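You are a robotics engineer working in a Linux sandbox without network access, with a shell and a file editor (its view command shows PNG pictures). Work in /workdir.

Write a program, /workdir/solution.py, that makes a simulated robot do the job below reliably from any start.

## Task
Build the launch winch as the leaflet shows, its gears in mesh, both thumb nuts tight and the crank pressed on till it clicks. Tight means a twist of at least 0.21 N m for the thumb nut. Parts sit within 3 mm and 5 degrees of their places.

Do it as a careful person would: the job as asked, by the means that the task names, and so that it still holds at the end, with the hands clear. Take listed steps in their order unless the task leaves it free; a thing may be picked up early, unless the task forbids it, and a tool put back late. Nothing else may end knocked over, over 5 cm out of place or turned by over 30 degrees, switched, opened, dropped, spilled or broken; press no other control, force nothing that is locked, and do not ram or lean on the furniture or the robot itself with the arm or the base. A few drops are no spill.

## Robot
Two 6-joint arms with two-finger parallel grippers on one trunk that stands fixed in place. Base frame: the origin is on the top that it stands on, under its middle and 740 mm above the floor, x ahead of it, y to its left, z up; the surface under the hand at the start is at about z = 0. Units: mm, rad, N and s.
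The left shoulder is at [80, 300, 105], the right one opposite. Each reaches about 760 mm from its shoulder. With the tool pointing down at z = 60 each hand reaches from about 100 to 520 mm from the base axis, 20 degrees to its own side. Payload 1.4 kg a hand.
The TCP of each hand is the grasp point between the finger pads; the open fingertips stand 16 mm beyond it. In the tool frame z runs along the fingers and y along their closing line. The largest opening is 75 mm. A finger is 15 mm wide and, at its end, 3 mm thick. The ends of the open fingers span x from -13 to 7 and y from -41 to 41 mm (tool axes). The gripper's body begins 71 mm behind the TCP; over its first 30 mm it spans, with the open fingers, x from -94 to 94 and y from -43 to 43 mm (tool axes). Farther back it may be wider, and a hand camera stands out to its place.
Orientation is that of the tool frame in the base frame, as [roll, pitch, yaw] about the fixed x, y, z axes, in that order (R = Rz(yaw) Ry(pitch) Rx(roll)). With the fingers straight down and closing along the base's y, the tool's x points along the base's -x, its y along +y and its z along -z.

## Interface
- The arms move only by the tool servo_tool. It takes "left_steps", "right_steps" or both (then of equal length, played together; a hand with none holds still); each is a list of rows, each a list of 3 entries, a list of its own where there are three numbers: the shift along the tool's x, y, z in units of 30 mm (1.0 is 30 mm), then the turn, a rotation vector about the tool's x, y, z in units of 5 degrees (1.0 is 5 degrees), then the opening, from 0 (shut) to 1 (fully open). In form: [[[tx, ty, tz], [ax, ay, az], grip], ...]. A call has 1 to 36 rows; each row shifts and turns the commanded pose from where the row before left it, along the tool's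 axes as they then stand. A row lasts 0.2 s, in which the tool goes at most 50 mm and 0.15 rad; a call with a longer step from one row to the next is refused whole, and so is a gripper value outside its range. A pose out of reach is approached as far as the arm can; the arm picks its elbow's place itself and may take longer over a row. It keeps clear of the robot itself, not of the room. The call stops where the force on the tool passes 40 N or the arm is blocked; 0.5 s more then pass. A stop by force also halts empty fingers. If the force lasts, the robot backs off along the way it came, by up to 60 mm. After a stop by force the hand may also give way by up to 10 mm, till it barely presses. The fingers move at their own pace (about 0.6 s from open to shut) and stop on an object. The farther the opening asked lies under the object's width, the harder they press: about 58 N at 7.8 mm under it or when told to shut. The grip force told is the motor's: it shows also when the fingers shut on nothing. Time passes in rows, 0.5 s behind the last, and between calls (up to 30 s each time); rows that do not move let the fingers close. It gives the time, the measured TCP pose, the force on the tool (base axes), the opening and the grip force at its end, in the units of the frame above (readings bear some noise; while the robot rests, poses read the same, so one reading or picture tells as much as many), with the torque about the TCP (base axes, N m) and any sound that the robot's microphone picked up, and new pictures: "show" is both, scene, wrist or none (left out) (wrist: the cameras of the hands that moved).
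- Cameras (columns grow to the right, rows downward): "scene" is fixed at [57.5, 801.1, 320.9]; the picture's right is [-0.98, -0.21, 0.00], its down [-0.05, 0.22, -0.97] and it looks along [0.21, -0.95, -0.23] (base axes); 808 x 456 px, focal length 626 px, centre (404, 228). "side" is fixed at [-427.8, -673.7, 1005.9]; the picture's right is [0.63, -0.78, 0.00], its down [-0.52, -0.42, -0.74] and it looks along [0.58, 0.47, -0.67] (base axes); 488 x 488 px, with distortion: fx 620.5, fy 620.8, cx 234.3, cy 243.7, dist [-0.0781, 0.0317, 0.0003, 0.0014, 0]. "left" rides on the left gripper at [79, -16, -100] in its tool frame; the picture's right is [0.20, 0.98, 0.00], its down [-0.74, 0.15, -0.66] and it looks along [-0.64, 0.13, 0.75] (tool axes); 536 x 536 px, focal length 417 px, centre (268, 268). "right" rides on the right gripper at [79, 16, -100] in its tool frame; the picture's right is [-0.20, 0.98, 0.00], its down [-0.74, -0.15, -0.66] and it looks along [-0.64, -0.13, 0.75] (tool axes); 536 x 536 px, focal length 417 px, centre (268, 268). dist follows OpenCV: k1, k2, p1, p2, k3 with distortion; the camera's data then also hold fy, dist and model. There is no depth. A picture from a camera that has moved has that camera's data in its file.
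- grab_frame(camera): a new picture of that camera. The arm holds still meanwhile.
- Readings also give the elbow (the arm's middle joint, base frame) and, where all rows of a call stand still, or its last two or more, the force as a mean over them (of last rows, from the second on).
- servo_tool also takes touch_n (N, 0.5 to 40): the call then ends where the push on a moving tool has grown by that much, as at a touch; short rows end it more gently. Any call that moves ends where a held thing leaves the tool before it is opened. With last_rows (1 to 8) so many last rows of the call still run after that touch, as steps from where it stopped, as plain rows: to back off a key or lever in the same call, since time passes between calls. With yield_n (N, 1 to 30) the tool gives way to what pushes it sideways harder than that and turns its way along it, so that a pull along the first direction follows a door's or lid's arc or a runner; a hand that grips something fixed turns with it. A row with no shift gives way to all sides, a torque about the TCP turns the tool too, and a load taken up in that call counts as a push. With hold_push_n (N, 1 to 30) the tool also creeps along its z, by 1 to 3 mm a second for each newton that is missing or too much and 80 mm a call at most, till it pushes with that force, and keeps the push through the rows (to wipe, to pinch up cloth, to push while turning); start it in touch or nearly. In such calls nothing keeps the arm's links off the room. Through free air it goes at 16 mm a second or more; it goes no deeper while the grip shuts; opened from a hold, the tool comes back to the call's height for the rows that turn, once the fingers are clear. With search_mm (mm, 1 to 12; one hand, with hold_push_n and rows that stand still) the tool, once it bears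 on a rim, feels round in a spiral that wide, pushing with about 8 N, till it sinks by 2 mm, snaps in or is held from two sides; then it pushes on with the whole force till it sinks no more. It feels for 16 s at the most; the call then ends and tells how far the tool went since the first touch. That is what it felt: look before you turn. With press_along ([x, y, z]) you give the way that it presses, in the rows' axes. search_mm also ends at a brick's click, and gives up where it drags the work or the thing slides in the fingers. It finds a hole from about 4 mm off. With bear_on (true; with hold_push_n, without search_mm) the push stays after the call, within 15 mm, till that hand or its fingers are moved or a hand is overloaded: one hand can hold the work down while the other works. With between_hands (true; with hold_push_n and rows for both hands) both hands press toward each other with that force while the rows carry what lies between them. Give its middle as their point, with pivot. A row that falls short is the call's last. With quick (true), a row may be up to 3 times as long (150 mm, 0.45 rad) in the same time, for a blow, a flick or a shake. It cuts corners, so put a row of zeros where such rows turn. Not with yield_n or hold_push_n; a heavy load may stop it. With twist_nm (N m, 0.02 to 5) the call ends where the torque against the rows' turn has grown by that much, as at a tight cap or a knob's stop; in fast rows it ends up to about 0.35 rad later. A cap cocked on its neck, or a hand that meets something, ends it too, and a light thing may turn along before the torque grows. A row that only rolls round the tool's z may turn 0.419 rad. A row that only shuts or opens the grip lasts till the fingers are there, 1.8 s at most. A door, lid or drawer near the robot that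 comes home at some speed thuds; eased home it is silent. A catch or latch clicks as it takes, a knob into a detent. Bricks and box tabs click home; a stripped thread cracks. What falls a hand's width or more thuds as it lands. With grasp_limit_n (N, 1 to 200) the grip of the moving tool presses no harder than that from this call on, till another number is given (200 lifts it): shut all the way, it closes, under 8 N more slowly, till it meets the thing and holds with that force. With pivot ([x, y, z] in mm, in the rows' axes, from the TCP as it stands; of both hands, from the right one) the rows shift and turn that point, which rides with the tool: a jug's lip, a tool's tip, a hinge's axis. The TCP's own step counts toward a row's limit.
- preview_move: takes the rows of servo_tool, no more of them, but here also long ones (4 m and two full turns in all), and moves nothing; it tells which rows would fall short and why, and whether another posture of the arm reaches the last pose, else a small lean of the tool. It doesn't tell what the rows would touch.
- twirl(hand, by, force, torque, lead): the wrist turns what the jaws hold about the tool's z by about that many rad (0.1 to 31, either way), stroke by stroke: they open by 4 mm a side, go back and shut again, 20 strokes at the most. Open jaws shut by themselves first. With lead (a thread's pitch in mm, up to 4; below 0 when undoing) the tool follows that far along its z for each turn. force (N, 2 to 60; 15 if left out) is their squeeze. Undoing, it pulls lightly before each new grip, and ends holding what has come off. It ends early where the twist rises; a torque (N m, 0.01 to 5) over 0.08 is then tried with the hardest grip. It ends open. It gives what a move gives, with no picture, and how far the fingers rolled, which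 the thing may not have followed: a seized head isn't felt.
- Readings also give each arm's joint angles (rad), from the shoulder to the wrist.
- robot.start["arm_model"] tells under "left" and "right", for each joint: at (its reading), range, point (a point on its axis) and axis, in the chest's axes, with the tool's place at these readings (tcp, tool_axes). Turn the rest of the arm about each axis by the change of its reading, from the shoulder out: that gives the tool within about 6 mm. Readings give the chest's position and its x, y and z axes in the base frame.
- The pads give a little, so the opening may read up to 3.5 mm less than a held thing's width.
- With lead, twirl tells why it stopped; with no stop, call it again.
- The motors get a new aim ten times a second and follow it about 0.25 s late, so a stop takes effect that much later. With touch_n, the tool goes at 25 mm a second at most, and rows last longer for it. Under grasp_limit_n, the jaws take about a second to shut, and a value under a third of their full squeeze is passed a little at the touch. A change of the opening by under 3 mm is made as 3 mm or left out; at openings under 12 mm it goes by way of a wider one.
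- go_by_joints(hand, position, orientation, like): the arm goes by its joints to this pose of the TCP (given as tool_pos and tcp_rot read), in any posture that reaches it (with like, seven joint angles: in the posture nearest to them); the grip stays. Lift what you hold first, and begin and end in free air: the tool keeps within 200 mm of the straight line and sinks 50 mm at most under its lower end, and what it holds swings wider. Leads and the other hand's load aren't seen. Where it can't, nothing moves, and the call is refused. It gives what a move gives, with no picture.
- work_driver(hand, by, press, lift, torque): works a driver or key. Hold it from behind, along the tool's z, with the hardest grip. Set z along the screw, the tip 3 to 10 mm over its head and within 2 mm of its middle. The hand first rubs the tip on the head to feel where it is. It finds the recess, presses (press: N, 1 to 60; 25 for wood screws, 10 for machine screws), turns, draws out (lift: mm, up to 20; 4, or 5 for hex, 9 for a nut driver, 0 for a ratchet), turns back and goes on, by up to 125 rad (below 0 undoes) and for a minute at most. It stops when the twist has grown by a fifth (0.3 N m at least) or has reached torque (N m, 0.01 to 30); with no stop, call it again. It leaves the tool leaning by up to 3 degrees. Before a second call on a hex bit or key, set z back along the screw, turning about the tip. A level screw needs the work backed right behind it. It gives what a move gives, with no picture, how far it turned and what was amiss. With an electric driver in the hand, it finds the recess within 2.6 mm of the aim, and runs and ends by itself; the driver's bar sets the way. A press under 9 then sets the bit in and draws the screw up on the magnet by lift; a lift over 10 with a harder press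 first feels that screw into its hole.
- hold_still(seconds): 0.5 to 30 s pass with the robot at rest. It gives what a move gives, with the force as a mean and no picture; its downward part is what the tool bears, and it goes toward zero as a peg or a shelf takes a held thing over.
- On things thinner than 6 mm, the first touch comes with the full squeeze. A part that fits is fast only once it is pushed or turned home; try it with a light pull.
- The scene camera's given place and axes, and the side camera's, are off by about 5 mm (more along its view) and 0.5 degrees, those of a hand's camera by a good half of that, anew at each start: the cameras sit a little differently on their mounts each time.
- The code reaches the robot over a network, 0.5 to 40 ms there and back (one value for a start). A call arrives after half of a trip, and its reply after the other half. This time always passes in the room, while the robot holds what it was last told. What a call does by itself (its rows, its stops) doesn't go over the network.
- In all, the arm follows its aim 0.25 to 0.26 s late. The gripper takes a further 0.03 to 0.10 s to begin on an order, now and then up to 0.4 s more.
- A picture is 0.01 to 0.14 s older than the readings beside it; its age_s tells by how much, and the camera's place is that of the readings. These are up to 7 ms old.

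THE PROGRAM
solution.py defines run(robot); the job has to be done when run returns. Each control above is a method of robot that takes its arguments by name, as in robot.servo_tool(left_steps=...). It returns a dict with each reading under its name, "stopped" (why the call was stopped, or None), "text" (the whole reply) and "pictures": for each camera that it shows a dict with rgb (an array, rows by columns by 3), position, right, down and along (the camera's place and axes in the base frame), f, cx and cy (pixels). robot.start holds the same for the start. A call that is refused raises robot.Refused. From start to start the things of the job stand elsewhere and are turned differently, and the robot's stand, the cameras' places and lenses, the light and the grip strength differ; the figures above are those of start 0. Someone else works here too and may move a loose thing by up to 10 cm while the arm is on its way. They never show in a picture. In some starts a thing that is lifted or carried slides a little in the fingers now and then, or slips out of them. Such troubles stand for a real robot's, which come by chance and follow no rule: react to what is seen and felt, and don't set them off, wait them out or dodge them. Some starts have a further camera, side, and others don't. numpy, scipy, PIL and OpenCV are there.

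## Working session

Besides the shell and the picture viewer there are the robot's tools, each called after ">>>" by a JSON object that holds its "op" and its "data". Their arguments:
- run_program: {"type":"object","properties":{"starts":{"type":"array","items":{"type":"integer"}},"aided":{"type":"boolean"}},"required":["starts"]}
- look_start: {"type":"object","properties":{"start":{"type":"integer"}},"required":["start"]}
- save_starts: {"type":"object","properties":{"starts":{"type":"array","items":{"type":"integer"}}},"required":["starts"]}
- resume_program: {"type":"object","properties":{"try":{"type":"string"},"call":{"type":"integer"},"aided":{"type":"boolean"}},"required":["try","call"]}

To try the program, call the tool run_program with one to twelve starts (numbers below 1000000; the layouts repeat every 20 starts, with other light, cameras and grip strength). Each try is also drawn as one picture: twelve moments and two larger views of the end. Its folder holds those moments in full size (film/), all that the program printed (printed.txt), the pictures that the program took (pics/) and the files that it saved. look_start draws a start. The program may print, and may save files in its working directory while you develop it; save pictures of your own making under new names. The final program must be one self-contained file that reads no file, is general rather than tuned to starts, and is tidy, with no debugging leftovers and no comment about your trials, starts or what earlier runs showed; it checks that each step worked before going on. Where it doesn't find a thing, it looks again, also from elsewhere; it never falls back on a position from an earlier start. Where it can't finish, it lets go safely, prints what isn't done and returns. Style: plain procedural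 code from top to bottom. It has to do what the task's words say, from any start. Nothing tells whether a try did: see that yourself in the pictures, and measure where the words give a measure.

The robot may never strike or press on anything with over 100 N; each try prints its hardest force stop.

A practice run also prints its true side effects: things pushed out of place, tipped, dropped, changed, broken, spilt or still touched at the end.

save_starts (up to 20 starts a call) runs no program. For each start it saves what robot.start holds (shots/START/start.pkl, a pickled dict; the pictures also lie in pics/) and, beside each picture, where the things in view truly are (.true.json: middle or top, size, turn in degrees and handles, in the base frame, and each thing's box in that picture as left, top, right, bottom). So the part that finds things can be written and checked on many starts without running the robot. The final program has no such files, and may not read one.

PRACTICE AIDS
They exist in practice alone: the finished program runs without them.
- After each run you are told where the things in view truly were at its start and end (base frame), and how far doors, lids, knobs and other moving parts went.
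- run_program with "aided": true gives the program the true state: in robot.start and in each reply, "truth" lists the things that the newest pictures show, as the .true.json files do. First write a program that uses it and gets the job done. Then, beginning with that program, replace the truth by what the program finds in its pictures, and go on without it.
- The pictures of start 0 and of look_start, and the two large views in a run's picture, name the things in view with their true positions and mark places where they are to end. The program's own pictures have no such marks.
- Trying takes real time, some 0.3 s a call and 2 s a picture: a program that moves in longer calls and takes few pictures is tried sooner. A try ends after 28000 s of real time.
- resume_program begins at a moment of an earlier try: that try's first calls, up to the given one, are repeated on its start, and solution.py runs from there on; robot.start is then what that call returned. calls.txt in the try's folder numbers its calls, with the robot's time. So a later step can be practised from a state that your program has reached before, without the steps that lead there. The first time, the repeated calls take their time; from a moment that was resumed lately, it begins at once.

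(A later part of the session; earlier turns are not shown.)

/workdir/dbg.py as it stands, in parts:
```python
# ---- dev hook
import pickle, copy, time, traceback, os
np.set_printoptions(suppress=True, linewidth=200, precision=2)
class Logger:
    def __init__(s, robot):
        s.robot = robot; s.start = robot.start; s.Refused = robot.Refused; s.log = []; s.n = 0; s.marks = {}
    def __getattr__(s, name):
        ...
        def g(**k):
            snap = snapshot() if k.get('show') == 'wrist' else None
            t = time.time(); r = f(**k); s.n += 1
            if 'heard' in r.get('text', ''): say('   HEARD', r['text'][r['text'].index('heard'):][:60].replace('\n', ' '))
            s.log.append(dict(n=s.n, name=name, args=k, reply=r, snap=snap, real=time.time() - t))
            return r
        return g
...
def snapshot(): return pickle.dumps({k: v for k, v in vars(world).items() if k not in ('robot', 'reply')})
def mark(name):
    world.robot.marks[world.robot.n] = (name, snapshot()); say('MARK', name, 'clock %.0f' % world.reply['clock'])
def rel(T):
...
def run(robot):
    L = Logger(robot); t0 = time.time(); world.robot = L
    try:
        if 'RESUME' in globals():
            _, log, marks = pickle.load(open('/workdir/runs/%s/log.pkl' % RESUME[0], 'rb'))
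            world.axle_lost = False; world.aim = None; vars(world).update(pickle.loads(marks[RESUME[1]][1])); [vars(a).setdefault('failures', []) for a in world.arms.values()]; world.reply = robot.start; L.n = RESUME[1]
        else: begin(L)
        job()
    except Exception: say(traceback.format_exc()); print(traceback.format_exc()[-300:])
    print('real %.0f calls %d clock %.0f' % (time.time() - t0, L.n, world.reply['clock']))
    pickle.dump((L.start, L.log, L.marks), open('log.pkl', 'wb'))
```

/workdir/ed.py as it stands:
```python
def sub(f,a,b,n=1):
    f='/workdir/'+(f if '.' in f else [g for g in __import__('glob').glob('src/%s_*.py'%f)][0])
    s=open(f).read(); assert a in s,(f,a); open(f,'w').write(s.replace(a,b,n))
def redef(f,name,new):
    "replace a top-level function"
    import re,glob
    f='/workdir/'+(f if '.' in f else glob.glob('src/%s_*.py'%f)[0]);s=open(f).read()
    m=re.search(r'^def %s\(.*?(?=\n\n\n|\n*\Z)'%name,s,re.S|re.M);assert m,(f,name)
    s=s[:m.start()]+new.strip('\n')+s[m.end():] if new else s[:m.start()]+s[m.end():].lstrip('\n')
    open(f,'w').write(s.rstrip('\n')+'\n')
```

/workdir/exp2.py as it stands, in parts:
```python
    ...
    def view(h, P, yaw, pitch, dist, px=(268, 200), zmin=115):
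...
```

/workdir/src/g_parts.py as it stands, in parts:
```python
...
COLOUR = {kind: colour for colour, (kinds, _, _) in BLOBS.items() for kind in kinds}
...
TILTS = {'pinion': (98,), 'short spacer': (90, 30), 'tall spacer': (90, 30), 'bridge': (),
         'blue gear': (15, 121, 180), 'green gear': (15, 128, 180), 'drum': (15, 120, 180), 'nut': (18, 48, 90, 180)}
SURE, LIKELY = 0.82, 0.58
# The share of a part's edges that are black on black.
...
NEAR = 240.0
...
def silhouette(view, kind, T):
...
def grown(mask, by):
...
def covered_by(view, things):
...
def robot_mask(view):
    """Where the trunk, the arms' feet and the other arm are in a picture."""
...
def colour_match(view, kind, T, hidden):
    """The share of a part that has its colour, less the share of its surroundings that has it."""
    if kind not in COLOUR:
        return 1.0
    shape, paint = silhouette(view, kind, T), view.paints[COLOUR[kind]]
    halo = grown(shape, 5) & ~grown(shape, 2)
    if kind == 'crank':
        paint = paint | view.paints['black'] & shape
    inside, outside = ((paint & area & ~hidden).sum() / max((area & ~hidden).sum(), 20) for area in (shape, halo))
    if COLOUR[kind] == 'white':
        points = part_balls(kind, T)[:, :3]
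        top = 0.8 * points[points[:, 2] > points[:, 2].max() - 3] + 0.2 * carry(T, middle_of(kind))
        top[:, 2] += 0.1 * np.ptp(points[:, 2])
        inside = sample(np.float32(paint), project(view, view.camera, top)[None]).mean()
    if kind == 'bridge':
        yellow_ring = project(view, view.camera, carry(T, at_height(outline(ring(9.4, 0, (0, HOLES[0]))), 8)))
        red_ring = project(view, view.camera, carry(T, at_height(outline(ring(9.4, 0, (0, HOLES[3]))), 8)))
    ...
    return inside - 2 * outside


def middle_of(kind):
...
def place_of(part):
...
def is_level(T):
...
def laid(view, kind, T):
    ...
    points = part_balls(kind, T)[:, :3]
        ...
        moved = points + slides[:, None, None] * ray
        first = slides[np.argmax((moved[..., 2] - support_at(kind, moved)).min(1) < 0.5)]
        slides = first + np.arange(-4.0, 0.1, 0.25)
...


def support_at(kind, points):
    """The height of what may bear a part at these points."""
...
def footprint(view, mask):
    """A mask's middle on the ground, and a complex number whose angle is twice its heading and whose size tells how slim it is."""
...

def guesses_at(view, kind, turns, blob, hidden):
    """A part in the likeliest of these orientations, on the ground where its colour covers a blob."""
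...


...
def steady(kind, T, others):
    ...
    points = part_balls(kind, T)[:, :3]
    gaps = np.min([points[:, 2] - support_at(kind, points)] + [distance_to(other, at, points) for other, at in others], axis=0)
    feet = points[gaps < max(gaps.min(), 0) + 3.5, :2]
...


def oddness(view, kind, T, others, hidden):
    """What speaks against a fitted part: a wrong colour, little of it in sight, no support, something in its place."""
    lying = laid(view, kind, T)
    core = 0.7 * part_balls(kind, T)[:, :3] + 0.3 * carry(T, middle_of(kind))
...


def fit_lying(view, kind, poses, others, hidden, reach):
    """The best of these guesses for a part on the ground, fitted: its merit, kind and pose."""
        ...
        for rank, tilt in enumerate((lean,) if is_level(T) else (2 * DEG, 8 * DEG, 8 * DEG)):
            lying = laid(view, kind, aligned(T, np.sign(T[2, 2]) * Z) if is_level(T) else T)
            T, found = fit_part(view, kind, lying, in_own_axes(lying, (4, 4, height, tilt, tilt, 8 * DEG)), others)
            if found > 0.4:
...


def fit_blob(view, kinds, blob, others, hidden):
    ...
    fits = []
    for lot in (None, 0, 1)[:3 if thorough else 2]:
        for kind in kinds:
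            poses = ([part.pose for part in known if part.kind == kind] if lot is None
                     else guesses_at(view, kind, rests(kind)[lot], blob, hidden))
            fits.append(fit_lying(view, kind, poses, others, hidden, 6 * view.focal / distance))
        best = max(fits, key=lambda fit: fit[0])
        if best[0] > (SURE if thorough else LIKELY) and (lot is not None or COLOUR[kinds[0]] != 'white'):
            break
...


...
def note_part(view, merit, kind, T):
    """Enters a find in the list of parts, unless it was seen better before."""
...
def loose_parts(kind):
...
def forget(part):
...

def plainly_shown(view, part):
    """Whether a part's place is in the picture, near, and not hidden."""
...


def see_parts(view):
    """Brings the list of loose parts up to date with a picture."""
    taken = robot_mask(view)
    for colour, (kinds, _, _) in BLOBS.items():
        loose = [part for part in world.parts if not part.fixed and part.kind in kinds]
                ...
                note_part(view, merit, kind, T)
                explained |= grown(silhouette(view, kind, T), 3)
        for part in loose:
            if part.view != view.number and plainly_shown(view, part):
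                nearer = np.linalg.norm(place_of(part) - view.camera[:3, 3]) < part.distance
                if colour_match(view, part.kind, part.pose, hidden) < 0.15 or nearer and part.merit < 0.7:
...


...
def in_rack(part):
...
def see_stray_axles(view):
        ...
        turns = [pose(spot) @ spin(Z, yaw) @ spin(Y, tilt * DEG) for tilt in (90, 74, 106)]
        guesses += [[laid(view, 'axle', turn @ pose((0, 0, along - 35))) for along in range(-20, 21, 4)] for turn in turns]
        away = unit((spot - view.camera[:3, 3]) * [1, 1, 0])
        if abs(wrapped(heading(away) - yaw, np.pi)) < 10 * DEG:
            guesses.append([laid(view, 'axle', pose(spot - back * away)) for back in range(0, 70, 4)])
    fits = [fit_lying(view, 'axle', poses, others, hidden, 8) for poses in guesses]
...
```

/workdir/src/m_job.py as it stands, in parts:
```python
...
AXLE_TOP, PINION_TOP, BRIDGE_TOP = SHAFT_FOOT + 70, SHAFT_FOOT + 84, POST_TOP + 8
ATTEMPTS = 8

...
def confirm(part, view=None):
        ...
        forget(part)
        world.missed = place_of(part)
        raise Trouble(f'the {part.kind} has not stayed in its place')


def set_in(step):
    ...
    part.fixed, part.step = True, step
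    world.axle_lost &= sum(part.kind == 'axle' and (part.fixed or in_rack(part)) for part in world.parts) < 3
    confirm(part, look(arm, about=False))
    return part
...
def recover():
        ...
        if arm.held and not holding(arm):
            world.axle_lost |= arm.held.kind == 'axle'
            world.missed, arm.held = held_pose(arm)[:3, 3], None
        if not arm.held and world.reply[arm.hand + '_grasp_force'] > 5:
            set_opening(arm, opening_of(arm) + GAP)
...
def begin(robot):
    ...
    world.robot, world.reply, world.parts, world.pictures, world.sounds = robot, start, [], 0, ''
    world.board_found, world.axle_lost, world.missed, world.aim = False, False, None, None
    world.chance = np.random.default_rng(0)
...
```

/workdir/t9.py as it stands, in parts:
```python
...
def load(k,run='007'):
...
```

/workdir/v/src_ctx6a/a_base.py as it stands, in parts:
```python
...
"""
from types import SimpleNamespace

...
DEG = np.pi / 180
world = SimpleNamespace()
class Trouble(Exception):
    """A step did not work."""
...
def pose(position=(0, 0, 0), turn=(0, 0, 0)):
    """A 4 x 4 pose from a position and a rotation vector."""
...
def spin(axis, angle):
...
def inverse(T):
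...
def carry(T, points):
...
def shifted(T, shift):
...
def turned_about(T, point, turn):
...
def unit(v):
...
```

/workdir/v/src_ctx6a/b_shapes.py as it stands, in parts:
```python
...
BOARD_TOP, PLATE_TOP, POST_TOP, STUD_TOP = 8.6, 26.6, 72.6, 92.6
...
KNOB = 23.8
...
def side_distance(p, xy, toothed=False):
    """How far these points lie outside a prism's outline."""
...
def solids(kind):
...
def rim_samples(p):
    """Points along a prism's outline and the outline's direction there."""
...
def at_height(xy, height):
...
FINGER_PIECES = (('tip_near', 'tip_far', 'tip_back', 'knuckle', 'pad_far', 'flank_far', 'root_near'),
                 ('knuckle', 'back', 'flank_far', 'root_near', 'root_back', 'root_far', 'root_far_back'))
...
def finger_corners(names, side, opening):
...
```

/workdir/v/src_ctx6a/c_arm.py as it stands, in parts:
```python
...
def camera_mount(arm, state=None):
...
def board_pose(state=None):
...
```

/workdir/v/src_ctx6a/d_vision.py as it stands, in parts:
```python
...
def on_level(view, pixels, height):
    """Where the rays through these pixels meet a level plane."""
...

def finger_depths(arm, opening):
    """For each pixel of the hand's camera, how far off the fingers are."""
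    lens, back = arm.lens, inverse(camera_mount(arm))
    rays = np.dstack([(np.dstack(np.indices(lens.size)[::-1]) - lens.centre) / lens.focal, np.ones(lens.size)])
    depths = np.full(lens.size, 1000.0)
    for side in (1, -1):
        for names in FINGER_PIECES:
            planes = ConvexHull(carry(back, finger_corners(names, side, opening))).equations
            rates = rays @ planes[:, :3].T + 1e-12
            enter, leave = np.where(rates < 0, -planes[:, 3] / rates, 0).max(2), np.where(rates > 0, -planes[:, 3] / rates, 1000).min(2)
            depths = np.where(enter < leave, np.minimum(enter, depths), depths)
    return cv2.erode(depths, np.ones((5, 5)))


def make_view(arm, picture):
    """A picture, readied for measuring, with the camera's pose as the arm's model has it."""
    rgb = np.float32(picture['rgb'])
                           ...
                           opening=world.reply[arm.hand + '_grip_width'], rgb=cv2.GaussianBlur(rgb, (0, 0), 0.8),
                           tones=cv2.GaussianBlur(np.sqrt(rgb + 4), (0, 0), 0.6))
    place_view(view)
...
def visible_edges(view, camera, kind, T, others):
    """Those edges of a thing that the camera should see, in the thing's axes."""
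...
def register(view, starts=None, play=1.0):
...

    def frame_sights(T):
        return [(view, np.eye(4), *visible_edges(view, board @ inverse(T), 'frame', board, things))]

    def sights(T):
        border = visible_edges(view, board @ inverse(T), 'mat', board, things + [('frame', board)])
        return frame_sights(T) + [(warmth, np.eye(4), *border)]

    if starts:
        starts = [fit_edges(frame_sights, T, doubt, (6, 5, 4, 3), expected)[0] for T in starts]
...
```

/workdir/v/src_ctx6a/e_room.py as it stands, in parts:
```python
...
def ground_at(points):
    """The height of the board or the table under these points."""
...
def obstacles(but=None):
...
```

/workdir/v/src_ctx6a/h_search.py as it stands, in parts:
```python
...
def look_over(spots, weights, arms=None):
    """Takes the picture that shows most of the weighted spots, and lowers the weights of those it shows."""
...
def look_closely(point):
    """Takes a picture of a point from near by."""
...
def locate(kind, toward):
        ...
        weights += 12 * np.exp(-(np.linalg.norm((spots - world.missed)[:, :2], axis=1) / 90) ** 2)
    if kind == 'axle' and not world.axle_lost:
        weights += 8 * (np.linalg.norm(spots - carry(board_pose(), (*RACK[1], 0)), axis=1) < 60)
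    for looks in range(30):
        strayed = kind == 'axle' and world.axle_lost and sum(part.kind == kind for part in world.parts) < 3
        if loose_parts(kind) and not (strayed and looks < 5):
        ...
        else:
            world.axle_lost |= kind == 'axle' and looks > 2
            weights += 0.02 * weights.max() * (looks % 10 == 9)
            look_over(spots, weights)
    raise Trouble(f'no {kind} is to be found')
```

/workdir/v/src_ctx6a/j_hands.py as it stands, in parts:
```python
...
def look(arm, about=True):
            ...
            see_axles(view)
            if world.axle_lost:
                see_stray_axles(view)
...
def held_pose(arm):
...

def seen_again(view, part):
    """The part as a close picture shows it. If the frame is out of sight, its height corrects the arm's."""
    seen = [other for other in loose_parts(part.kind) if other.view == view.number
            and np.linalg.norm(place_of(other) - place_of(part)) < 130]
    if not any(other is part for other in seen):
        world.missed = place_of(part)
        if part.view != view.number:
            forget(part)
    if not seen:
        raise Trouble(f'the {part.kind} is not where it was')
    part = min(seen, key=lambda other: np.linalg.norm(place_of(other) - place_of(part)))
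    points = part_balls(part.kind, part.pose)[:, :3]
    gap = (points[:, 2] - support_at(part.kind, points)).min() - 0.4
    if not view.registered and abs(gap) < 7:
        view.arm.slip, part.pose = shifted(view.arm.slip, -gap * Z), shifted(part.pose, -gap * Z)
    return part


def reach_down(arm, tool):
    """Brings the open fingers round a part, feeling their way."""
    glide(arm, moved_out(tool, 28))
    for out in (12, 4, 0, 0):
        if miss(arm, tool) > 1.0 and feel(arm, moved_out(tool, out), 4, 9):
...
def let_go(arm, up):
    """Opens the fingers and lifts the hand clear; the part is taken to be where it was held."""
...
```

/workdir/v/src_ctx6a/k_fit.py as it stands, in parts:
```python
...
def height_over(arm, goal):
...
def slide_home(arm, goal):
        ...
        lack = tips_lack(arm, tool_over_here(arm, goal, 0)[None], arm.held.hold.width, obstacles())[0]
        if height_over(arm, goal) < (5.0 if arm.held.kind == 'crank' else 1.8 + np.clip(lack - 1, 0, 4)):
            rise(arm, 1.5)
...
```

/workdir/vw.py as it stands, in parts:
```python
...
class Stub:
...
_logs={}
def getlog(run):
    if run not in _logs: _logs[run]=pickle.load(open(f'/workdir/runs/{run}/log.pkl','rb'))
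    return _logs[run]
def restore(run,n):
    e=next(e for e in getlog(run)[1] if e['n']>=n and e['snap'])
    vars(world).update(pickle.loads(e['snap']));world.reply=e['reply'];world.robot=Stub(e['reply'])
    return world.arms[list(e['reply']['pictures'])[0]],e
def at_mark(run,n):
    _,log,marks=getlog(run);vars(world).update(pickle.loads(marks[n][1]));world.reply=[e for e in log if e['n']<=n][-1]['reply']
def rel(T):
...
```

View /workdir/v/a.png

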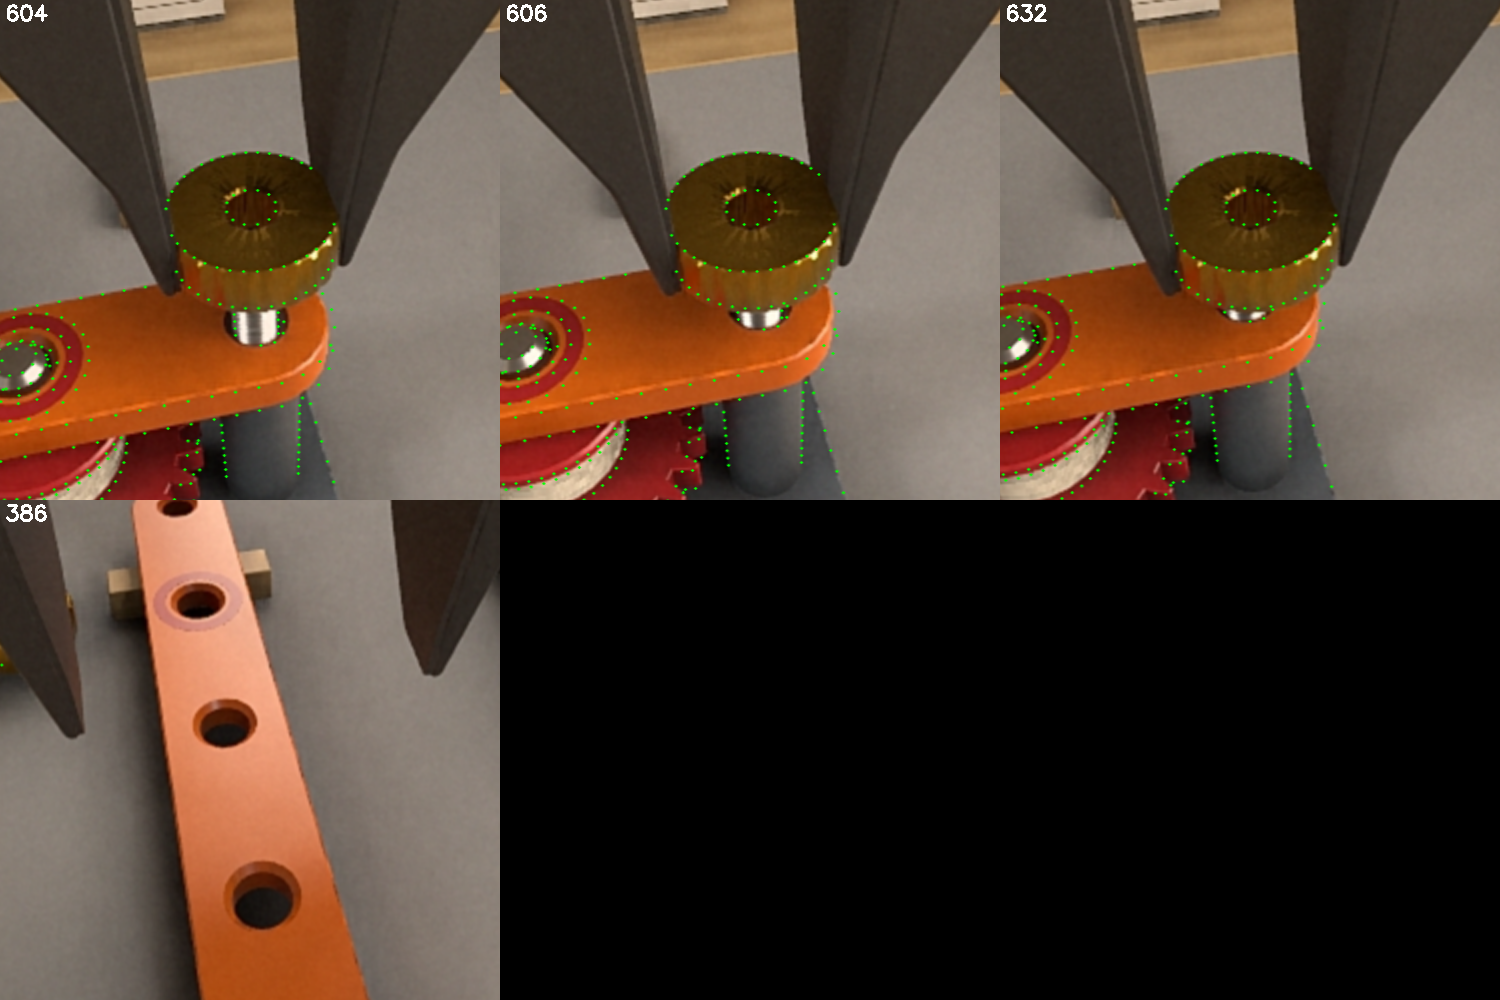

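```bash
cd /workdir && cat > /tmp/e1.py <<'E'
import sys; sys.path.insert(0,'/workdir')
from ed import *
sub('dbg.py',"""            s.log.append(dict(n=s.n, name=name, args=k, reply=r, snap=snap, real=time.time() - t))
""","""            slim = dict(r, pictures={c: {a: b for a, b in p.items() if a != 'rgb'} for c, p in r.get('pictures', {}).items()})
            keep(dict(n=s.n, m=s.n - s.first, name=name, args=k, reply=slim, snap=snap, real=time.time() - t))
""")
sub('dbg.py',"s.log = []; s.n = 0; s.marks = {}","s.n = 0; s.first = 0; keep(dict(start=robot.start))")
sub('dbg.py',"import pickle, copy, time, traceback, os","import pickle, copy, time, traceback, os, zlib, resource\n_log = open('log.z', 'wb')\ndef keep(e): pickle.dump(zlib.compress(pickle.dumps(e), 1), _log); _log.flush()")
sub('dbg.py',"world.robot.marks[world.robot.n] = (name, snapshot());","keep(dict(mark=world.robot.n, name=name, snap=snapshot()));")
sub('dbg.py',"""            _, log, marks = pickle.load(open('/workdir/runs/%s/log.pkl' % RESUME[0], 'rb'))
            world.axle_lost = False; world.aim = None; vars(world).update(pickle.loads(marks[RESUME[1]][1])); [vars(a).setdefault('failures', []) for a in world.arms.values()]; world.reply = robot.start; L.n = RESUME[1]
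""","""            f = open('/workdir/runs/%s/log.z' % RESUME[0], 'rb')
            while f.peek(1):
                e = pickle.loads(zlib.decompress(pickle.load(f)))
                if e.get('mark') == RESUME[1]: snap = e['snap']
            vars(world).update(pickle.loads(snap)); world.reply = robot.start; L.n = L.first = RESUME[1]
""")
sub('dbg.py',"""    print('real %.0f calls %d clock %.0f' % (time.time() - t0, L.n, world.reply['clock']))
    pickle.dump((L.start, L.log, L.marks), open('log.pkl', 'wb'))
""","""    print('real %.0f cpu %.0f MB %.0f calls %d clock %.0f' % (time.time() - t0, time.process_time(), resource.getrusage(0).ru_maxrss / 1024, L.n, world.reply['clock']))
""")
sub('vw.py',"""    if run not in _logs: _logs[run]=pickle.load(open(f'/workdir/runs/{run}/log.pkl','rb'))
""","""    import zlib
    if run not in _logs and os.path.exists(f'/workdir/runs/{run}/log.z'):
        f=open(f'/workdir/runs/{run}/log.z','rb');log=[];marks={}
        while f.peek(1):
            e=pickle.loads(zlib.decompress(pickle.load(f)))
            if e.get('snap'): e['snap']=zlib.compress(e['snap'],1)
            if 'start' in e: start=e['start']
            elif 'mark' in e: marks[e['mark']]=(e['name'],e['snap'])
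            else: log.append(e)
        _logs[run]=start,log,marks
    if run not in _logs: _logs.clear(); _logs[run]=pickle.load(open(f'/workdir/runs/{run}/log.pkl','rb'))
""")
sub('vw.py',"""    vars(world).update(pickle.loads(e['snap']));world.reply=e['reply'];world.robot=Stub(e['reply'])
    return world.arms[list(e['reply']['pictures'])[0]],e""","""    unsnap(e['snap']);r=dict(e['reply']);hand=list(r['pictures'])[0]
    if 'rgb' not in r['pictures'][hand]:
        names=[f'/workdir/runs/{run}/pics/{k:03d}_{hand}.png' for k in (e['n'],e['m'])]
        r['pictures']={hand:dict(r['pictures'][hand],rgb=cv2.imread(next(f for f in names if os.path.exists(f)))[:,:,::-1])}
    world.reply=r;world.robot=Stub(r)
    return world.arms[hand],e
def unsnap(s):
    import zlib
    world.sought=world.puzzle=None
    vars(world).update(pickle.loads(s if s[0]==0x80 else zlib.decompress(s)))""")
sub('vw.py',"vars(world).update(pickle.loads(marks[n][1]));","unsnap(marks[n][1]);")
E
python3 /tmp/e1.py; grep -n "#1[0-9] look\|#[0-9] look" runs/018_start21/trace.txt | cut -c1-40; ls runs/018_start21/pics | grep png | sed -n '5,12p'; ls runs/014_start12/pics | grep png | head -8; head -3 runs/014_start12/trace.txt | cut -c1-80; du -sh runs
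```

```text
3:#3 look l pic 3 reg slip [0.07 0.03 0.
5:#5 look l pic 4 reg slip [-0.06  0.16 
7:#7 look l pic 5 reg slip [-0.01 -0.12 
10:#10 look r pic 6 reg slip [0.1  0.07 
12:#12 look r pic 7 reg slip [-0.33  0.1
14:#14 look r pic 8 reg slip [-0.48  0.0
16:#16 look r pic 9 reg slip [ 0.71  0.0
18:#18 look r pic 10 reg slip [ 0.32  0.
004_left.png
006_left.png
009_left.png
013_right.png
016_right.png
018_right.png
021_right.png
024_right.png
450_left.png
452_left.png
457_left.png
462_left.png
466_left.png
470_left.png
474_left.png
478_left.png
#401 2.4791558074989606 left [0.0 58.4 118.3 | -0.2 -8.0 yaw 88.7]
#402 follow l [0.0 58.4 158.3 | -0.2 -8.0 yaw 88.7] miss 2.8 F[0.1 0.3 0.1] w74.
#403 look l pic 143 reg slip [-0.14 -0.38 -0.34] tool [-0.9 56.2 160.3 | -0.2 -8
14G	runs
```

```bash
cd /workdir && cat > /tmp/e2.py <<'E'
import sys; sys.path.insert(0,'/workdir')
from ed import *
sub('vw.py',"""        names=[f'/workdir/runs/{run}/pics/{k:03d}_{hand}.png' for k in (e['n'],e['m'])]
        r['pictures']={hand:dict(r['pictures'][hand],rgb=cv2.imread(next(f for f in names if os.path.exists(f)))[:,:,::-1])}
""","""        names=sorted(glob.glob(f'/workdir/runs/{run}/pics/*.png'),key=lambda f:int(os.path.basename(f).split('_')[0]))
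        name=names[-sum(1 for x in getlog(run)[1] if x['snap'] and x['n']>=e['n'])];assert hand in name
        r['pictures']={hand:dict(r['pictures'][hand],rgb=cv2.imread(name)[:,:,::-1])}
""")
# --- lighter finger depths
redef('d','finger_depths','''
def finger_depths(arm, opening):
    """For each pixel of the hand's camera, how far off the fingers are."""
    lens, back = arm.lens, inverse(camera_mount(arm))
    rays = np.dstack([(np.dstack(np.indices(lens.size)[::-1]) - lens.centre) / lens.focal, np.ones(lens.size)])
    depths = np.full(lens.size, 1000.0)
    for side in (1, -1):
        for names in FINGER_PIECES:
            enter, leave = 0, 1000
            for *normal, level in ConvexHull(carry(back, finger_corners(names, side, opening))).equations:
                rates = rays @ normal + 1e-12
                enter = np.maximum(enter, np.where(rates < 0, -level / rates, 0))
                leave = np.minimum(leave, np.where(rates > 0, -level / rates, 1000))
            depths = np.where(enter < leave, np.minimum(enter, depths), depths)
    return cv2.erode(np.float32(depths), np.ones((5, 5)))
''')
# --- cached surface points
sub('a','from types import SimpleNamespace','from functools import cache\nfrom types import SimpleNamespace')
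redef('e','part_balls','''
@cache
def skin(kind):
    """Points all over a part, in its own axes."""
    return np.vstack([at_height(rim_samples(p)[0][::3], height) for p in solids(kind)
                      for height in np.linspace(p.low, p.high, 2 + int((p.high - p.low) / 12))])


def part_balls(kind, T):
    return np.c_[carry(T, skin(kind)), np.zeros(len(skin(kind)))]
''')
E
python3 /tmp/e2.py; grep -n "part_balls" src/*.py | cut -c1-170; python3 --version; cat bench.py
```

```text
src/e_room.py:36:def part_balls(kind, T):
src/e_room.py:126:    return np.vstack([part_balls(arm.held.kind, slid), part_balls(arm.held.kind, arm.held.pose), balls])
src/g_parts.py:84:        points = part_balls(kind, T)[:, :3]
src/g_parts.py:110:    points = part_balls(kind, T)[:, :3]
src/g_parts.py:152:        spot = on_level(view, pixel, BOARD_TOP + carry(turn, anchor)[2] - part_balls(kind, turn)[:, 2].min())
src/g_parts.py:211:    points = part_balls(kind, T)[:, :3]
src/g_parts.py:220:    points = part_balls(kind, T)[:, :3]
src/g_parts.py:229:    core = 0.7 * part_balls(kind, T)[:, :3] + 0.3 * carry(T, middle_of(kind))
src/i_plan.py:171:    return shifted(T, spot - part_balls(kind, T)[:, 2].min() * Z)
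src/j_hands.py:100:    points = part_balls(part.kind, part.pose)[:, :3]
Python 3.13.15
# bench.py [half] : single-picture detection against truth
from vw import *
from vw import _logs
import sys
NAMES={'steel axle':'axle','pinion shaft':'pinion','short spacer':'short spacer','tall spacer':'tall spacer','drum gear':'drum','bridge plate':'bridge','thumb nut':'nut','winch crank':'crank'}
def kind_of(t): return ('blue gear' if t['size'][2]>40 else 'green gear') if t['name']=='double gear' else NAMES.get(t['name'])
def truths(log,n):
    "latest truth of that picture, in my board frame"
    e=next(e for e in log if e['n']==n)
    fr=[t for x in log if x['n']<=n+40 for t in x['reply'].get('truth',[]) if t['name']=='winch frame'][-1]
    F=pose((*fr['centre'][:2],0),Z*(fr['yaw']+90)*DEG)
    return [(kind_of(t),carry(board_pose()@inverse(F),t['centre']),t) for t in e['reply']['truth'] if kind_of(t)]
def centre(p): return carry(p.pose,(9.2,0,19.5)) if p.kind=='crank' else place_of(p)
def one(run,n,verbose=False):
    arm,e=restore(run,n)
    if arm.held or not world.board_found or arm.grey is None: return []
    world.parts=[p for p in world.parts if p.fixed]
    t0=time.time();v=look(arm);dt=time.time()-t0
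    out=[];used=set()
    for kind,c,t in truths(getlog(run)[1],e['n']):
        if any(p.fixed and np.linalg.norm(centre(p)-c)<9 for p in world.parts): continue
        near=[p for p in world.parts if not p.fixed and COLOUR.get(p.kind)==COLOUR.get(kind) and np.linalg.norm(centre(p)-c)<25]
        d=np.linalg.norm(c-v.camera[:3,3])
        if near:
            p=min(near,key=lambda p:np.linalg.norm(centre(p)-c));used.add(id(p))
            tilt=np.arccos(np.clip(p.pose[2,2],-1,1))/DEG
            bad='KIND' if p.kind!=kind else 'TILT' if abs(tilt-t['tilt'])>8 else 'OFF' if np.linalg.norm(centre(p)-c)>(4 if v.registered else 9) else 'ok'
            out.append((run,e['n'],kind,bad,d,v.registered,p.merit,centre(p)-c,tilt,t['tilt']))
        else:
            q=new_part(kind,pose(c-middle_of(kind)))
            if plainly_shown(v,q) and (kind!='axle' or d<300): out.append((run,e['n'],kind,'MISS',d,v.registered,0,c*0,0,t['tilt']))
    for p in world.parts:
        if not p.fixed and id(p) not in used: out.append((run,e['n'],p.kind,'GHOST',p.distance,v.registered,p.merit,carry(inverse(board_pose()),centre(p)),0,0))
    out.append((run,e['n'],'time','t',dt,0,0,0,0,0))
    return out
def line(o): return '%s #%d %s %s d%.0f %s m%.2f %s tilt %.0f/%d'%(o[0][4:],o[1],o[2],o[3],o[4],'reg' if o[5] else 'NOREG',o[6],np.round(o[7],0),o[8],o[9])
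def work(run):
    out=[];last=-99
    for e in getlog(run)[1]:
        if e['snap'] and (e['n']<45 or e['n']>last+9):
            r=one(run,e['n']);out+=r
            if r:last=e['n']
    _logs.clear()
    return out
def report(res,most=60):
    import collections
    print('time/pic %.2f'%np.mean([o[4] for o in res if o[2]=='time']),'pics',sum(o[2]=='time' for o in res))
    res=[o for o in res if o[2]!='time']
    for kind in SHAPES:
        r=[o for o in res if o[2]==kind]
        if r: print(kind.ljust(13),'near',dict(collections.Counter(o[3] for o in r if o[4]<NEAR)),' far',dict(collections.Counter(o[3] for o in r if o[4]>=NEAR)))
    for o in [o for o in res if o[3]!="ok" and (o[4]<NEAR or o[3]=="GHOST" and o[2]!="bridge")][:most]: print(line(o))
if __name__=='__main__':
    from multiprocessing import Pool
    runs=sys.argv[1:] or ['015_start%d'%k for k in (2,3,4,5,8,10,13,14,17,19)]
    res=sum(Pool(2).map(work,runs,1),[]);pickle.dump(res,open('v/bench.pkl','wb'));report(res)
```

```bash
cd /workdir && export OMP_NUM_THREADS=1 && (time python3 bench.py > v/bench_base.txt) 2>&1 | grep real; cut -c1-150 v/bench_base.txt | head -50
```

```text
real	0m12.790s
```

```bash
cd /workdir && export OMP_NUM_THREADS=1 && python3 bench.py 015_start2 2>&1 | tail -8
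```

```text
    res=sum(Pool(2).map(work,runs,1),[]);pickle.dump(res,open('v/bench.pkl','wb'));report(res)
            ~~~~~~~~~~~^^^^^^^^^^^^^
    return self._map_async(func, iterable, mapstar, chunksize).get()
           ~~~~~~~~~~~~~~~~~~~~~~~~~~~~~~~~~~~~~~~~~~~~~~~~~~~~~~~^^
    raise self._value
AttributeError: 'types.SimpleNamespace' object has no attribute 'axle_lost'
```

```bash
cd /workdir && export OMP_NUM_THREADS=1 && sed -i 's/    world.sought=world.puzzle=None/    world.sought=world.puzzle=None;world.axle_lost=False/' vw.py && (time python3 bench.py > v/bench_base.txt) 2>&1 | tail -4; cut -c1-150 v/bench_base.txt | head -50
```

```text
real	3m6.647s
user	5m53.283s
sys	0m3.030s
time/pic 1.46 pics 242
axle          near {'ok': 42, 'MISS': 2}  far {'ok': 29, 'MISS': 1}
pinion        near {'ok': 6, 'OFF': 1}  far {'ok': 17, 'MISS': 1, 'OFF': 3}
short spacer  near {'GHOST': 1}  far {'ok': 29, 'OFF': 3, 'GHOST': 3}
tall spacer   near {}  far {'ok': 21, 'OFF': 1, 'KIND': 4}
blue gear     near {'ok': 3}  far {'ok': 27, 'OFF': 2}
green gear    near {'ok': 5}  far {'MISS': 1, 'ok': 50}
drum          near {'ok': 5, 'OFF': 1}  far {'ok': 36, 'KIND': 9, 'MISS': 2, 'OFF': 1}
bridge        near {'ok': 11}  far {'ok': 110, 'MISS': 8, 'GHOST': 1, 'OFF': 1}
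nut           near {'ok': 20}  far {'ok': 87, 'OFF': 4, 'GHOST': 1, 'MISS': 3}
crank         near {'MISS': 1, 'ok': 9, 'GHOST': 1, 'TILT': 1}  far {'ok': 56, 'GHOST': 7, 'OFF': 5, 'TILT': 1, 'MISS': 4}
start2 #143 crank MISS d234 reg m0.00 [0. 0. 0.] tilt 0/91
start3 #96 crank GHOST d237 reg m0.61 [   3. -154.   28.] tilt 0/0
start4 #23 nut GHOST d440 reg m0.77 [-162.  294.    7.] tilt 0/0
start4 #33 axle MISS d223 NOREG m0.00 [0. 0. 0.] tilt 0/0
start5 #9 crank GHOST d401 reg m0.70 [  25. -159.   28.] tilt 0/0
start5 #20 crank GHOST d455 reg m0.63 [170. 151.  19.] tilt 0/0
start10 #34 short spacer GHOST d295 reg m0.66 [-56. 312.  18.] tilt 0/0
start10 #39 crank GHOST d312 reg m0.77 [72. 91. 19.] tilt 0/0
start10 #71 crank TILT d226 reg m0.77 [ 6. -3.  1.] tilt 141/91
start13 #153 pinion OFF d168 reg m0.69 [-1.  4. -1.] tilt 0/0
start13 #178 crank GHOST d330 reg m0.70 [  66. -150.   29.] tilt 0/0
start14 #7 short spacer GHOST d377 reg m0.62 [  35. -177.   18.] tilt 0/0
start14 #20 short spacer GHOST d420 reg m0.68 [-100.  314.   18.] tilt 0/0
start14 #73 crank GHOST d291 reg m0.65 [159.  57.  19.] tilt 0/0
start17 #20 crank GHOST d302 NOREG m0.69 [ 61. 217.  20.] tilt 0/0
start17 #25 drum OFF d223 reg m0.77 [-2.  2. -6.] tilt 0/0
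start19 #26 axle MISS d193 NOREG m0.00 [0. 0. 0.] tilt 0/0
start19 #39 short spacer GHOST d230 reg m0.60 [-39. 297.  18.] tilt 0/0
start19 #265 crank GHOST d267 reg m0.60 [ 71. 154.  19.] tilt 0/0
```

```bash
cd /workdir && cat > /tmp/e3.py <<'E'
import sys,re,glob; sys.path.insert(0,'/workdir')
from ed import *
for f in ('g','i','j'):
    f=glob.glob('src/%s_*.py'%f)[0]; s=open(f).read()
    s=re.sub(r'part_balls\((\w+(?:\.\w+)?), (\w+(?:\.\w+)?)\)\[:, :3\]',r'carry(\2, skin(\1))',s)
    s=re.sub(r'part_balls\((\w+), (\w+)\)\[:, 2\]',r'carry(\2, skin(\1))[:, 2]',s)
    open(f,'w').write(s)
redef('e','part_balls','')
sub('e',"""    return np.vstack([part_balls(arm.held.kind, slid), part_balls(arm.held.kind, arm.held.pose), balls])""",
"""    load = np.vstack([carry(T, skin(arm.held.kind)) for T in (slid, arm.held.pose)])
    return np.vstack([np.c_[load, np.zeros(len(load))], balls])""")
redef('g','support_at','''
def laid(view, kind, T, others):
    """The nearest pose along the line of sight at which a part rests on something."""
    return min(landings(view, kind, T, others), key=lambda landing: abs(landing[2, 3] - T[2, 3]))
''')
redef('g','laid','''
def bearers(things):
    """The broad solids that stand level and so may bear a part, each with its pose."""
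    return [(p, T) for kind, T in [('mat', board_pose()), *things] if T[2, 2] > np.cos(4 * DEG)
            for p in solids(kind) if p.radius + p.half.max() > 14.5]


def landings(view, kind, T, others):
    """The poses along the line of sight at which a part rests on the table or on top of something, the highest first."""
    ray, points = unit(carry(T, middle_of(kind)) - view.camera[:3, 3]), carry(T, skin(kind))
    fall, broad = max(-ray[2], 0.05), bearers(others)
    slides = [(points[:, 2].min() - board_pose()[2, 3] - 0.4) / fall]
    for p, at in broad:
        ways = (points[:, 2] - at[2, 3] - p.high - 0.6) / fall
        meets = (side_distance(p, carry(inverse(at), points + ways[:, None] * ray)) < 1.5) & (ways < slides[0])
        if meets.any():
            slides.append(ways[meets].min())
    slides = np.sort(slides)
    free = np.diff(slides, prepend=-np.inf) > 4
    for p, at in broad:
        local = carry(inverse(at), points + slides[:, None, None] * ray)
        free &= ~((side_distance(p, local) < -2) & (local[..., 2] > p.low - 1) & (local[..., 2] < p.high - 2)).any(1)
    return [shifted(T, slide * ray) for slide in (slides[free] if free.any() else slides[:1])]
''')
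redef('g','rests','''
def rests(kind, lot):
    """The ways in which a part may lie: lot 0 has the usual ones, lot 1 the rarer, lot 2 chance ones, as if it leant on something."""
    step = 15 if kind in ('crank', 'bridge', 'pinion') else 30
    headings = [spin(Z, yaw) for yaw in np.arange(0, 360, step) * DEG]
    if lot == 2 and kind == 'bridge':
        return [turn @ pose(turn=tilt) for turn in headings for tilt in world.chance.normal(0, (0.15, 0.4, 0), (30, 3))]
    if lot == 2:
        return [pose(turn=turn) for turn in Rotation.random(1500 if kind == 'crank' else 400, world.chance).as_rotvec()]
    if kind == 'crank':
        return [turn @ spin(Y, pitch * DEG) @ spin(X, roll * DEG) for turn in headings for pitch, roll in CRANK_RESTS[lot]]
    level = headings if kind == 'bridge' else headings[:1]
    return [turn @ spin(Y, tilt * DEG) for tilt in TILTS[kind] for turn in (headings if tilt < 180 else level)] if lot else level
''')
sub('g',"SURE, LIKELY =","""# The crank's pitch and roll on either side, upright and nosed over; and on its back.
CRANK_RESTS = (((12, 92), (12, -92), (0, 0), (33.5, 0)), ((-40, 180),))
SURE, LIKELY =""")
redef('g','guesses_at','''
def guesses_at(view, kind, turns, blob, others, hidden):
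    """A part in the likeliest of these orientations, resting where its colour covers a blob."""
    pixel, (middle, slimness), starts, guesses = np.argwhere(blob).mean(0)[::-1], footprint(view, blob), [], []
    all_painted = kind != 'crank' and COLOUR[kind] != 'white'
    for turn in turns:
        anchor = np.array([KNOB, 0, 29]) if kind == 'crank' else middle_of(kind) * (1 if all_painted or not is_level(turn) else 1.8)
        spot = on_level(view, pixel, BOARD_TOP + carry(turn, anchor)[2] - carry(turn, skin(kind))[:, 2].min())
        starts += landings(view, kind, pose(spot) @ turn @ pose(-anchor), others)
    for T in starts:
        overlap = colour_match(view, kind, T, hidden) if kind == 'crank' else 0.0
        for _ in range(3 * all_painted):
            shape = silhouette(view, kind, T) & ~hidden
            overlap = (shape & blob).sum() / (shape | blob).sum()
            if overlap < 0.15:
                break
            at, slim = footprint(view, shape)
            swing = np.angle(slimness / slim) / 2 * (abs(slimness) > 0.7 and (kind == 'bridge' or not is_level(T)))
            T = laid(view, kind, shifted(turned_about(T, at, np.clip(swing, -0.1, 0.1) * Z), middle - at), others)
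        guesses.append((overlap, T))
    guesses.sort(key=lambda guess: -guess[0])
    poses = [T for _, T in guesses[:6 if all_painted else 20 if kind == 'crank' else None]]
    if kind == 'bridge' and poses:
        return [poses[0] @ spin(Z, turn) @ pose(along * Y) for turn in (0, np.pi) for along in range(-100, 101, 5)]
    return poses
''')
sub('g',"[points[:, 2] - support_at(kind, points)]","[points[:, 2] - ground_at(points)]")
sub('g',"lying = laid(view, kind, T)","lying = laid(view, kind, T, others)")
sub('g',"if is_level(T) else T)\n","if is_level(T) else T, others)\n")
sub('g',"pose((0, 0, along - 35)))","pose((0, 0, along - 35)), others)")
sub('g',"guesses.append([laid(view, 'axle', pose(spot - back * away)) for back in range(0, 70, 4)])",
        "guesses.append([T for back in range(0, 70, 4) for T in landings(view, 'axle', pose(spot - back * away), others)])")
sub('g',"""    for lot in (None, 0, 1)[:3 if thorough else 2]:
""","""    for lot in (None, 0, 1, 2)[:2 + thorough + (distance < NEAR and not world.astray.isdisjoint(kinds))]:
""")
sub('g',"guesses_at(view, kind, rests(kind)[lot], blob, hidden))","guesses_at(view, kind, rests(kind, lot), blob, others, hidden))")
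sub('g',"""        if best[0] > (SURE if thorough else LIKELY) and (""","""        if best[0] > (FAIR if lot == 1 else SURE if thorough else LIKELY) and (""")
sub('g',"SURE, LIKELY = 0.82, 0.58","SURE, FAIR, LIKELY = 0.82, 0.72, 0.58")
sub('g',"""                explained |= grown(silhouette(view, kind, T), 3)
""","""                explained |= grown(silhouette(view, kind, T), 3)
            else:
                view.puzzles.append((fitting, on_level(view, np.argwhere(blob).mean(0)[::-1], 20)))
""")
sub('g',"""    taken = robot_mask(view)
""","""    taken = robot_mask(view)
""")
sub('d',"""tones=cv2.GaussianBlur(np.sqrt(rgb + 4), (0, 0), 0.6))""","""tones=cv2.GaussianBlur(np.sqrt(rgb + 4), (0, 0), 0.6), puzzles=[])""")
sub('g','''def plainly_shown(''','''def gone_astray(kind, spot):
    """Notes that a part may now lie anyhow, somewhere near this spot."""
    world.astray.add(kind)
    world.missed = spot


def plainly_shown(''')
# --- search
sub('h',"""    if kind == 'axle' and not world.axle_lost:""","""    if kind == 'axle' and kind not in world.astray:""")
sub('h',"strayed = kind == 'axle' and world.axle_lost and","strayed = kind == 'axle' and kind in world.astray and")
sub('h',"""        else:
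            world.axle_lost |= kind == 'axle' and looks > 2
            weights += 0.02 * weights.max() * (looks % 10 == 9)
            look_over(spots, weights)
""","""            continue
        if looks > 2:
            world.astray.add(kind)
        weights += 0.02 * weights.max() * (looks % 10 == 9)
        puzzles = [spot for kinds, spot in look_over(spots, weights).puzzles if kind in kinds]
        if puzzles and kind in world.astray and not loose_parts(kind):
            look_closely(world.chance.choice(puzzles))
""")
sub('j',"if world.axle_lost:","if 'axle' in world.astray:")
redef('j','seen_again','''
def seen_again(view, part):
    """The part as a close picture shows it. If the frame is out of sight, its height corrects the arm's."""
    if part.view != view.number and part.kind in COLOUR:
        others = obstacles(but=part)
        fit = fit_lying(view, part.kind, [part.pose], others, covered_by(view, others), 14)
        if fit[0] > LIKELY:
            note_part(view, *fit)
    seen = [other for other in loose_parts(part.kind) if other.view == view.number
            and np.linalg.norm(place_of(other) - place_of(part)) < 130]
    if not any(other is part for other in seen):
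        gone_astray(part.kind, place_of(part))
        if part.view != view.number:
            forget(part)
    if not seen:
        raise Trouble(f'the {part.kind} is not where it was')
    part = min(seen, key=lambda other: np.linalg.norm(place_of(other) - place_of(part)))
    gap = part.pose[2, 3] - laid(view, part.kind, part.pose, obstacles(but=part))[2, 3]
    if not view.registered and abs(gap) < 7:
        view.arm.slip, part.pose = shifted(view.arm.slip, -gap * Z), shifted(part.pose, -gap * Z)
    return part
''')
sub('k',"""    world.axle_lost |= arm.held.kind == 'axle'
    world.missed = place_of(let_go(arm, 40))
""","""    part = let_go(arm, 40)
    gone_astray(part.kind, place_of(part))
""")
sub('m',"""        world.missed = place_of(part)
""","""        gone_astray(part.kind, place_of(part))
""")
sub('m',"""    world.axle_lost &= sum(part.kind == 'axle' and (part.fixed or in_rack(part)) for part in world.parts) < 3
""","""    if step.kind != 'axle' or sum(axle.kind == 'axle' and (axle.fixed or in_rack(axle)) for axle in world.parts) > 2:
        world.astray.discard(step.kind)
""")
sub('m',"""            world.axle_lost |= arm.held.kind == 'axle'
            world.missed, arm.held = held_pose(arm)[:3, 3], None
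""","""            gone_astray(arm.held.kind, held_pose(arm)[:3, 3])
            arm.held = None
""")
sub('m',"world.board_found, world.axle_lost, world.missed, world.aim = False, False, None, None","world.board_found, world.astray, world.missed, world.aim = False, set(), None, None")
sub('m',"ATTEMPTS = 8","ATTEMPTS = 12")
sub('k',"""        if height_over(arm, goal) < (5.0 if arm.held.kind == 'crank' else 1.8 + np.clip(lack - 1, 0, 4)):""",
"""        near_enough = 5.0 if arm.held.kind == 'crank' else max(1.8 + np.clip(lack - 1, 0, 4), 3.5 * (attempt > 1))
        if height_over(arm, goal) < near_enough:""")
# --- the fitted bridge as a landmark
sub('d',"""    def frame_sights(T):
        return [(view, np.eye(4), *visible_edges(view, board @ inverse(T), 'frame', board, things))]
""","""    def frame_sights(T):
        points, ways = visible_edges(view, board @ inverse(T), 'frame', board, things)
        if any(part.fixed and part.kind == 'bridge' for part in world.parts):
            others = [(kind, at) for kind, at in things if kind != 'bridge'] + [('frame', board)]
            more = visible_edges(view, board @ inverse(T), 'bridge', shifted(board, POST_TOP * Z), others)
            points, ways = np.vstack([points, more[0] + POST_TOP * Z]), np.vstack([ways, more[1]])
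        return [(view, np.eye(4), points, ways)]
""")
sub('vw.py',"world.sought=world.puzzle=None;world.axle_lost=False","world.astray=set();world.chance=np.random.default_rng(0)")
E
python3 /tmp/e3.py; grep -n "axle_lost\|support_at\|part_balls" src/*.py *.py | grep -v "^solution" | cut -c1-100; export OMP_NUM_THREADS=1; python3 vw.py 018_start24 133,150,153,157,159,185
```

```text
t12.py:19:        P=part_balls(kd,T)[:,:3];T=shifted(T,Z*((10 if kd=='bridge' else 0)-(P[:,2]-ground
t23.py:11:    f,T=max(F,key=lambda x:x[0]);print(n,round(f,2),rel(T),'x axis',T[:3,0],'lowest',part_
133 False []
150 True [('green gear', np.float64(0.89), '[1.6 252.7 7.9 | -0.0 -0.0 yaw -62.3]'), ('crank', np.float64(0.95), '[150.4 190.6 21.4 | 88.9 -0.6 yaw 89.6]'), ('pinion', np.float64(0.88), '[-66.5 192.4 21.0 | 0.1 0.1 yaw 5.0]')]
153 True []
157 True [('green gear', np.float64(0.89), '[1.6 252.7 7.9 | -0.0 -0.0 yaw -62.3]'), ('crank', np.float64(0.95), '[150.4 190.6 21.4 | 88.9 -0.6 yaw 89.6]'), ('pinion', np.float64(0.79), '[-66.6 191.1 20.4 | 0.1 -0.0 yaw 5.5]'), ('axle', np.float64(0.73), '[-60.3 178.1 8.4 | 0.5 -1.9 yaw -0.0]')]
159 True [('green gear', np.float64(0.89), '[1.6 252.7 7.9 | -0.0 -0.0 yaw -62.3]'), ('pinion', np.float64(0.87), '[-66.5 190.6 21.3 | -0.0 0.1 yaw 4.8]')]
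185 True [('bridge', np.float64(0.97), '[124.3 1.6 17.1 | 0.1 0.1 yaw -0.2]'), ('green gear', np.float64(0.78), '[1.2 253.0 7.8 | 0.0 -0.0 yaw -62.2]'), ('nut', np.float64(0.88), '[71.9 3.8 7.6 | 0.1 0.0 yaw 1.7]'), ('pinion', np.float64(0.85), '[-66.7 190.3 20.8 | 0.0 -0.1 yaw 5.3]')]
```

```bash
cd /workdir && export OMP_NUM_THREADS=1; python3 vw.py 018_start21 641,643,645,647,649,683; cp v/a.png v/b.png;  python3 vw.py 018_start27 604,606,632,716 500
```

```text
641 True [('crank', np.float64(0.76), '[-27.8 -177.5 14.9 | 0.2 31.7 yaw 76.9]')]
643 True [('crank', np.float64(0.71), '[-11.8 -177.1 14.3 | -12.2 30.5 yaw 109.6]')]
645 True [('crank', np.float64(0.63), '[-53.9 -161.4 14.6 | 27.0 13.3 yaw 30.7]')]
647 True [('crank', np.float64(0.76), '[-13.9 -176.7 16.1 | -6.4 31.2 yaw 111.6]')]
649 True [('crank', np.float64(0.82), '[-12.2 -175.7 16.0 | -9.7 28.7 yaw 111.0]')]
683 True [('crank', np.float64(0.79), '[-12.0 -176.2 15.4 | -11.0 27.7 yaw 110.6]')]
604 held 0.65 [0.7 -104.9 94.9 | 0.4 -0.1 yaw -14.8]
606 held 0.67 [0.2 -104.2 91.1 | 0.3 -0.1 yaw -14.7]
632 held 0.69 [-2.1 -106.2 91.0 | -0.1 0.1 yaw -15.0]
716 held 0.66 [-0.2 -104.8 89.2 | -0.0 0.0 yaw -44.8]
```

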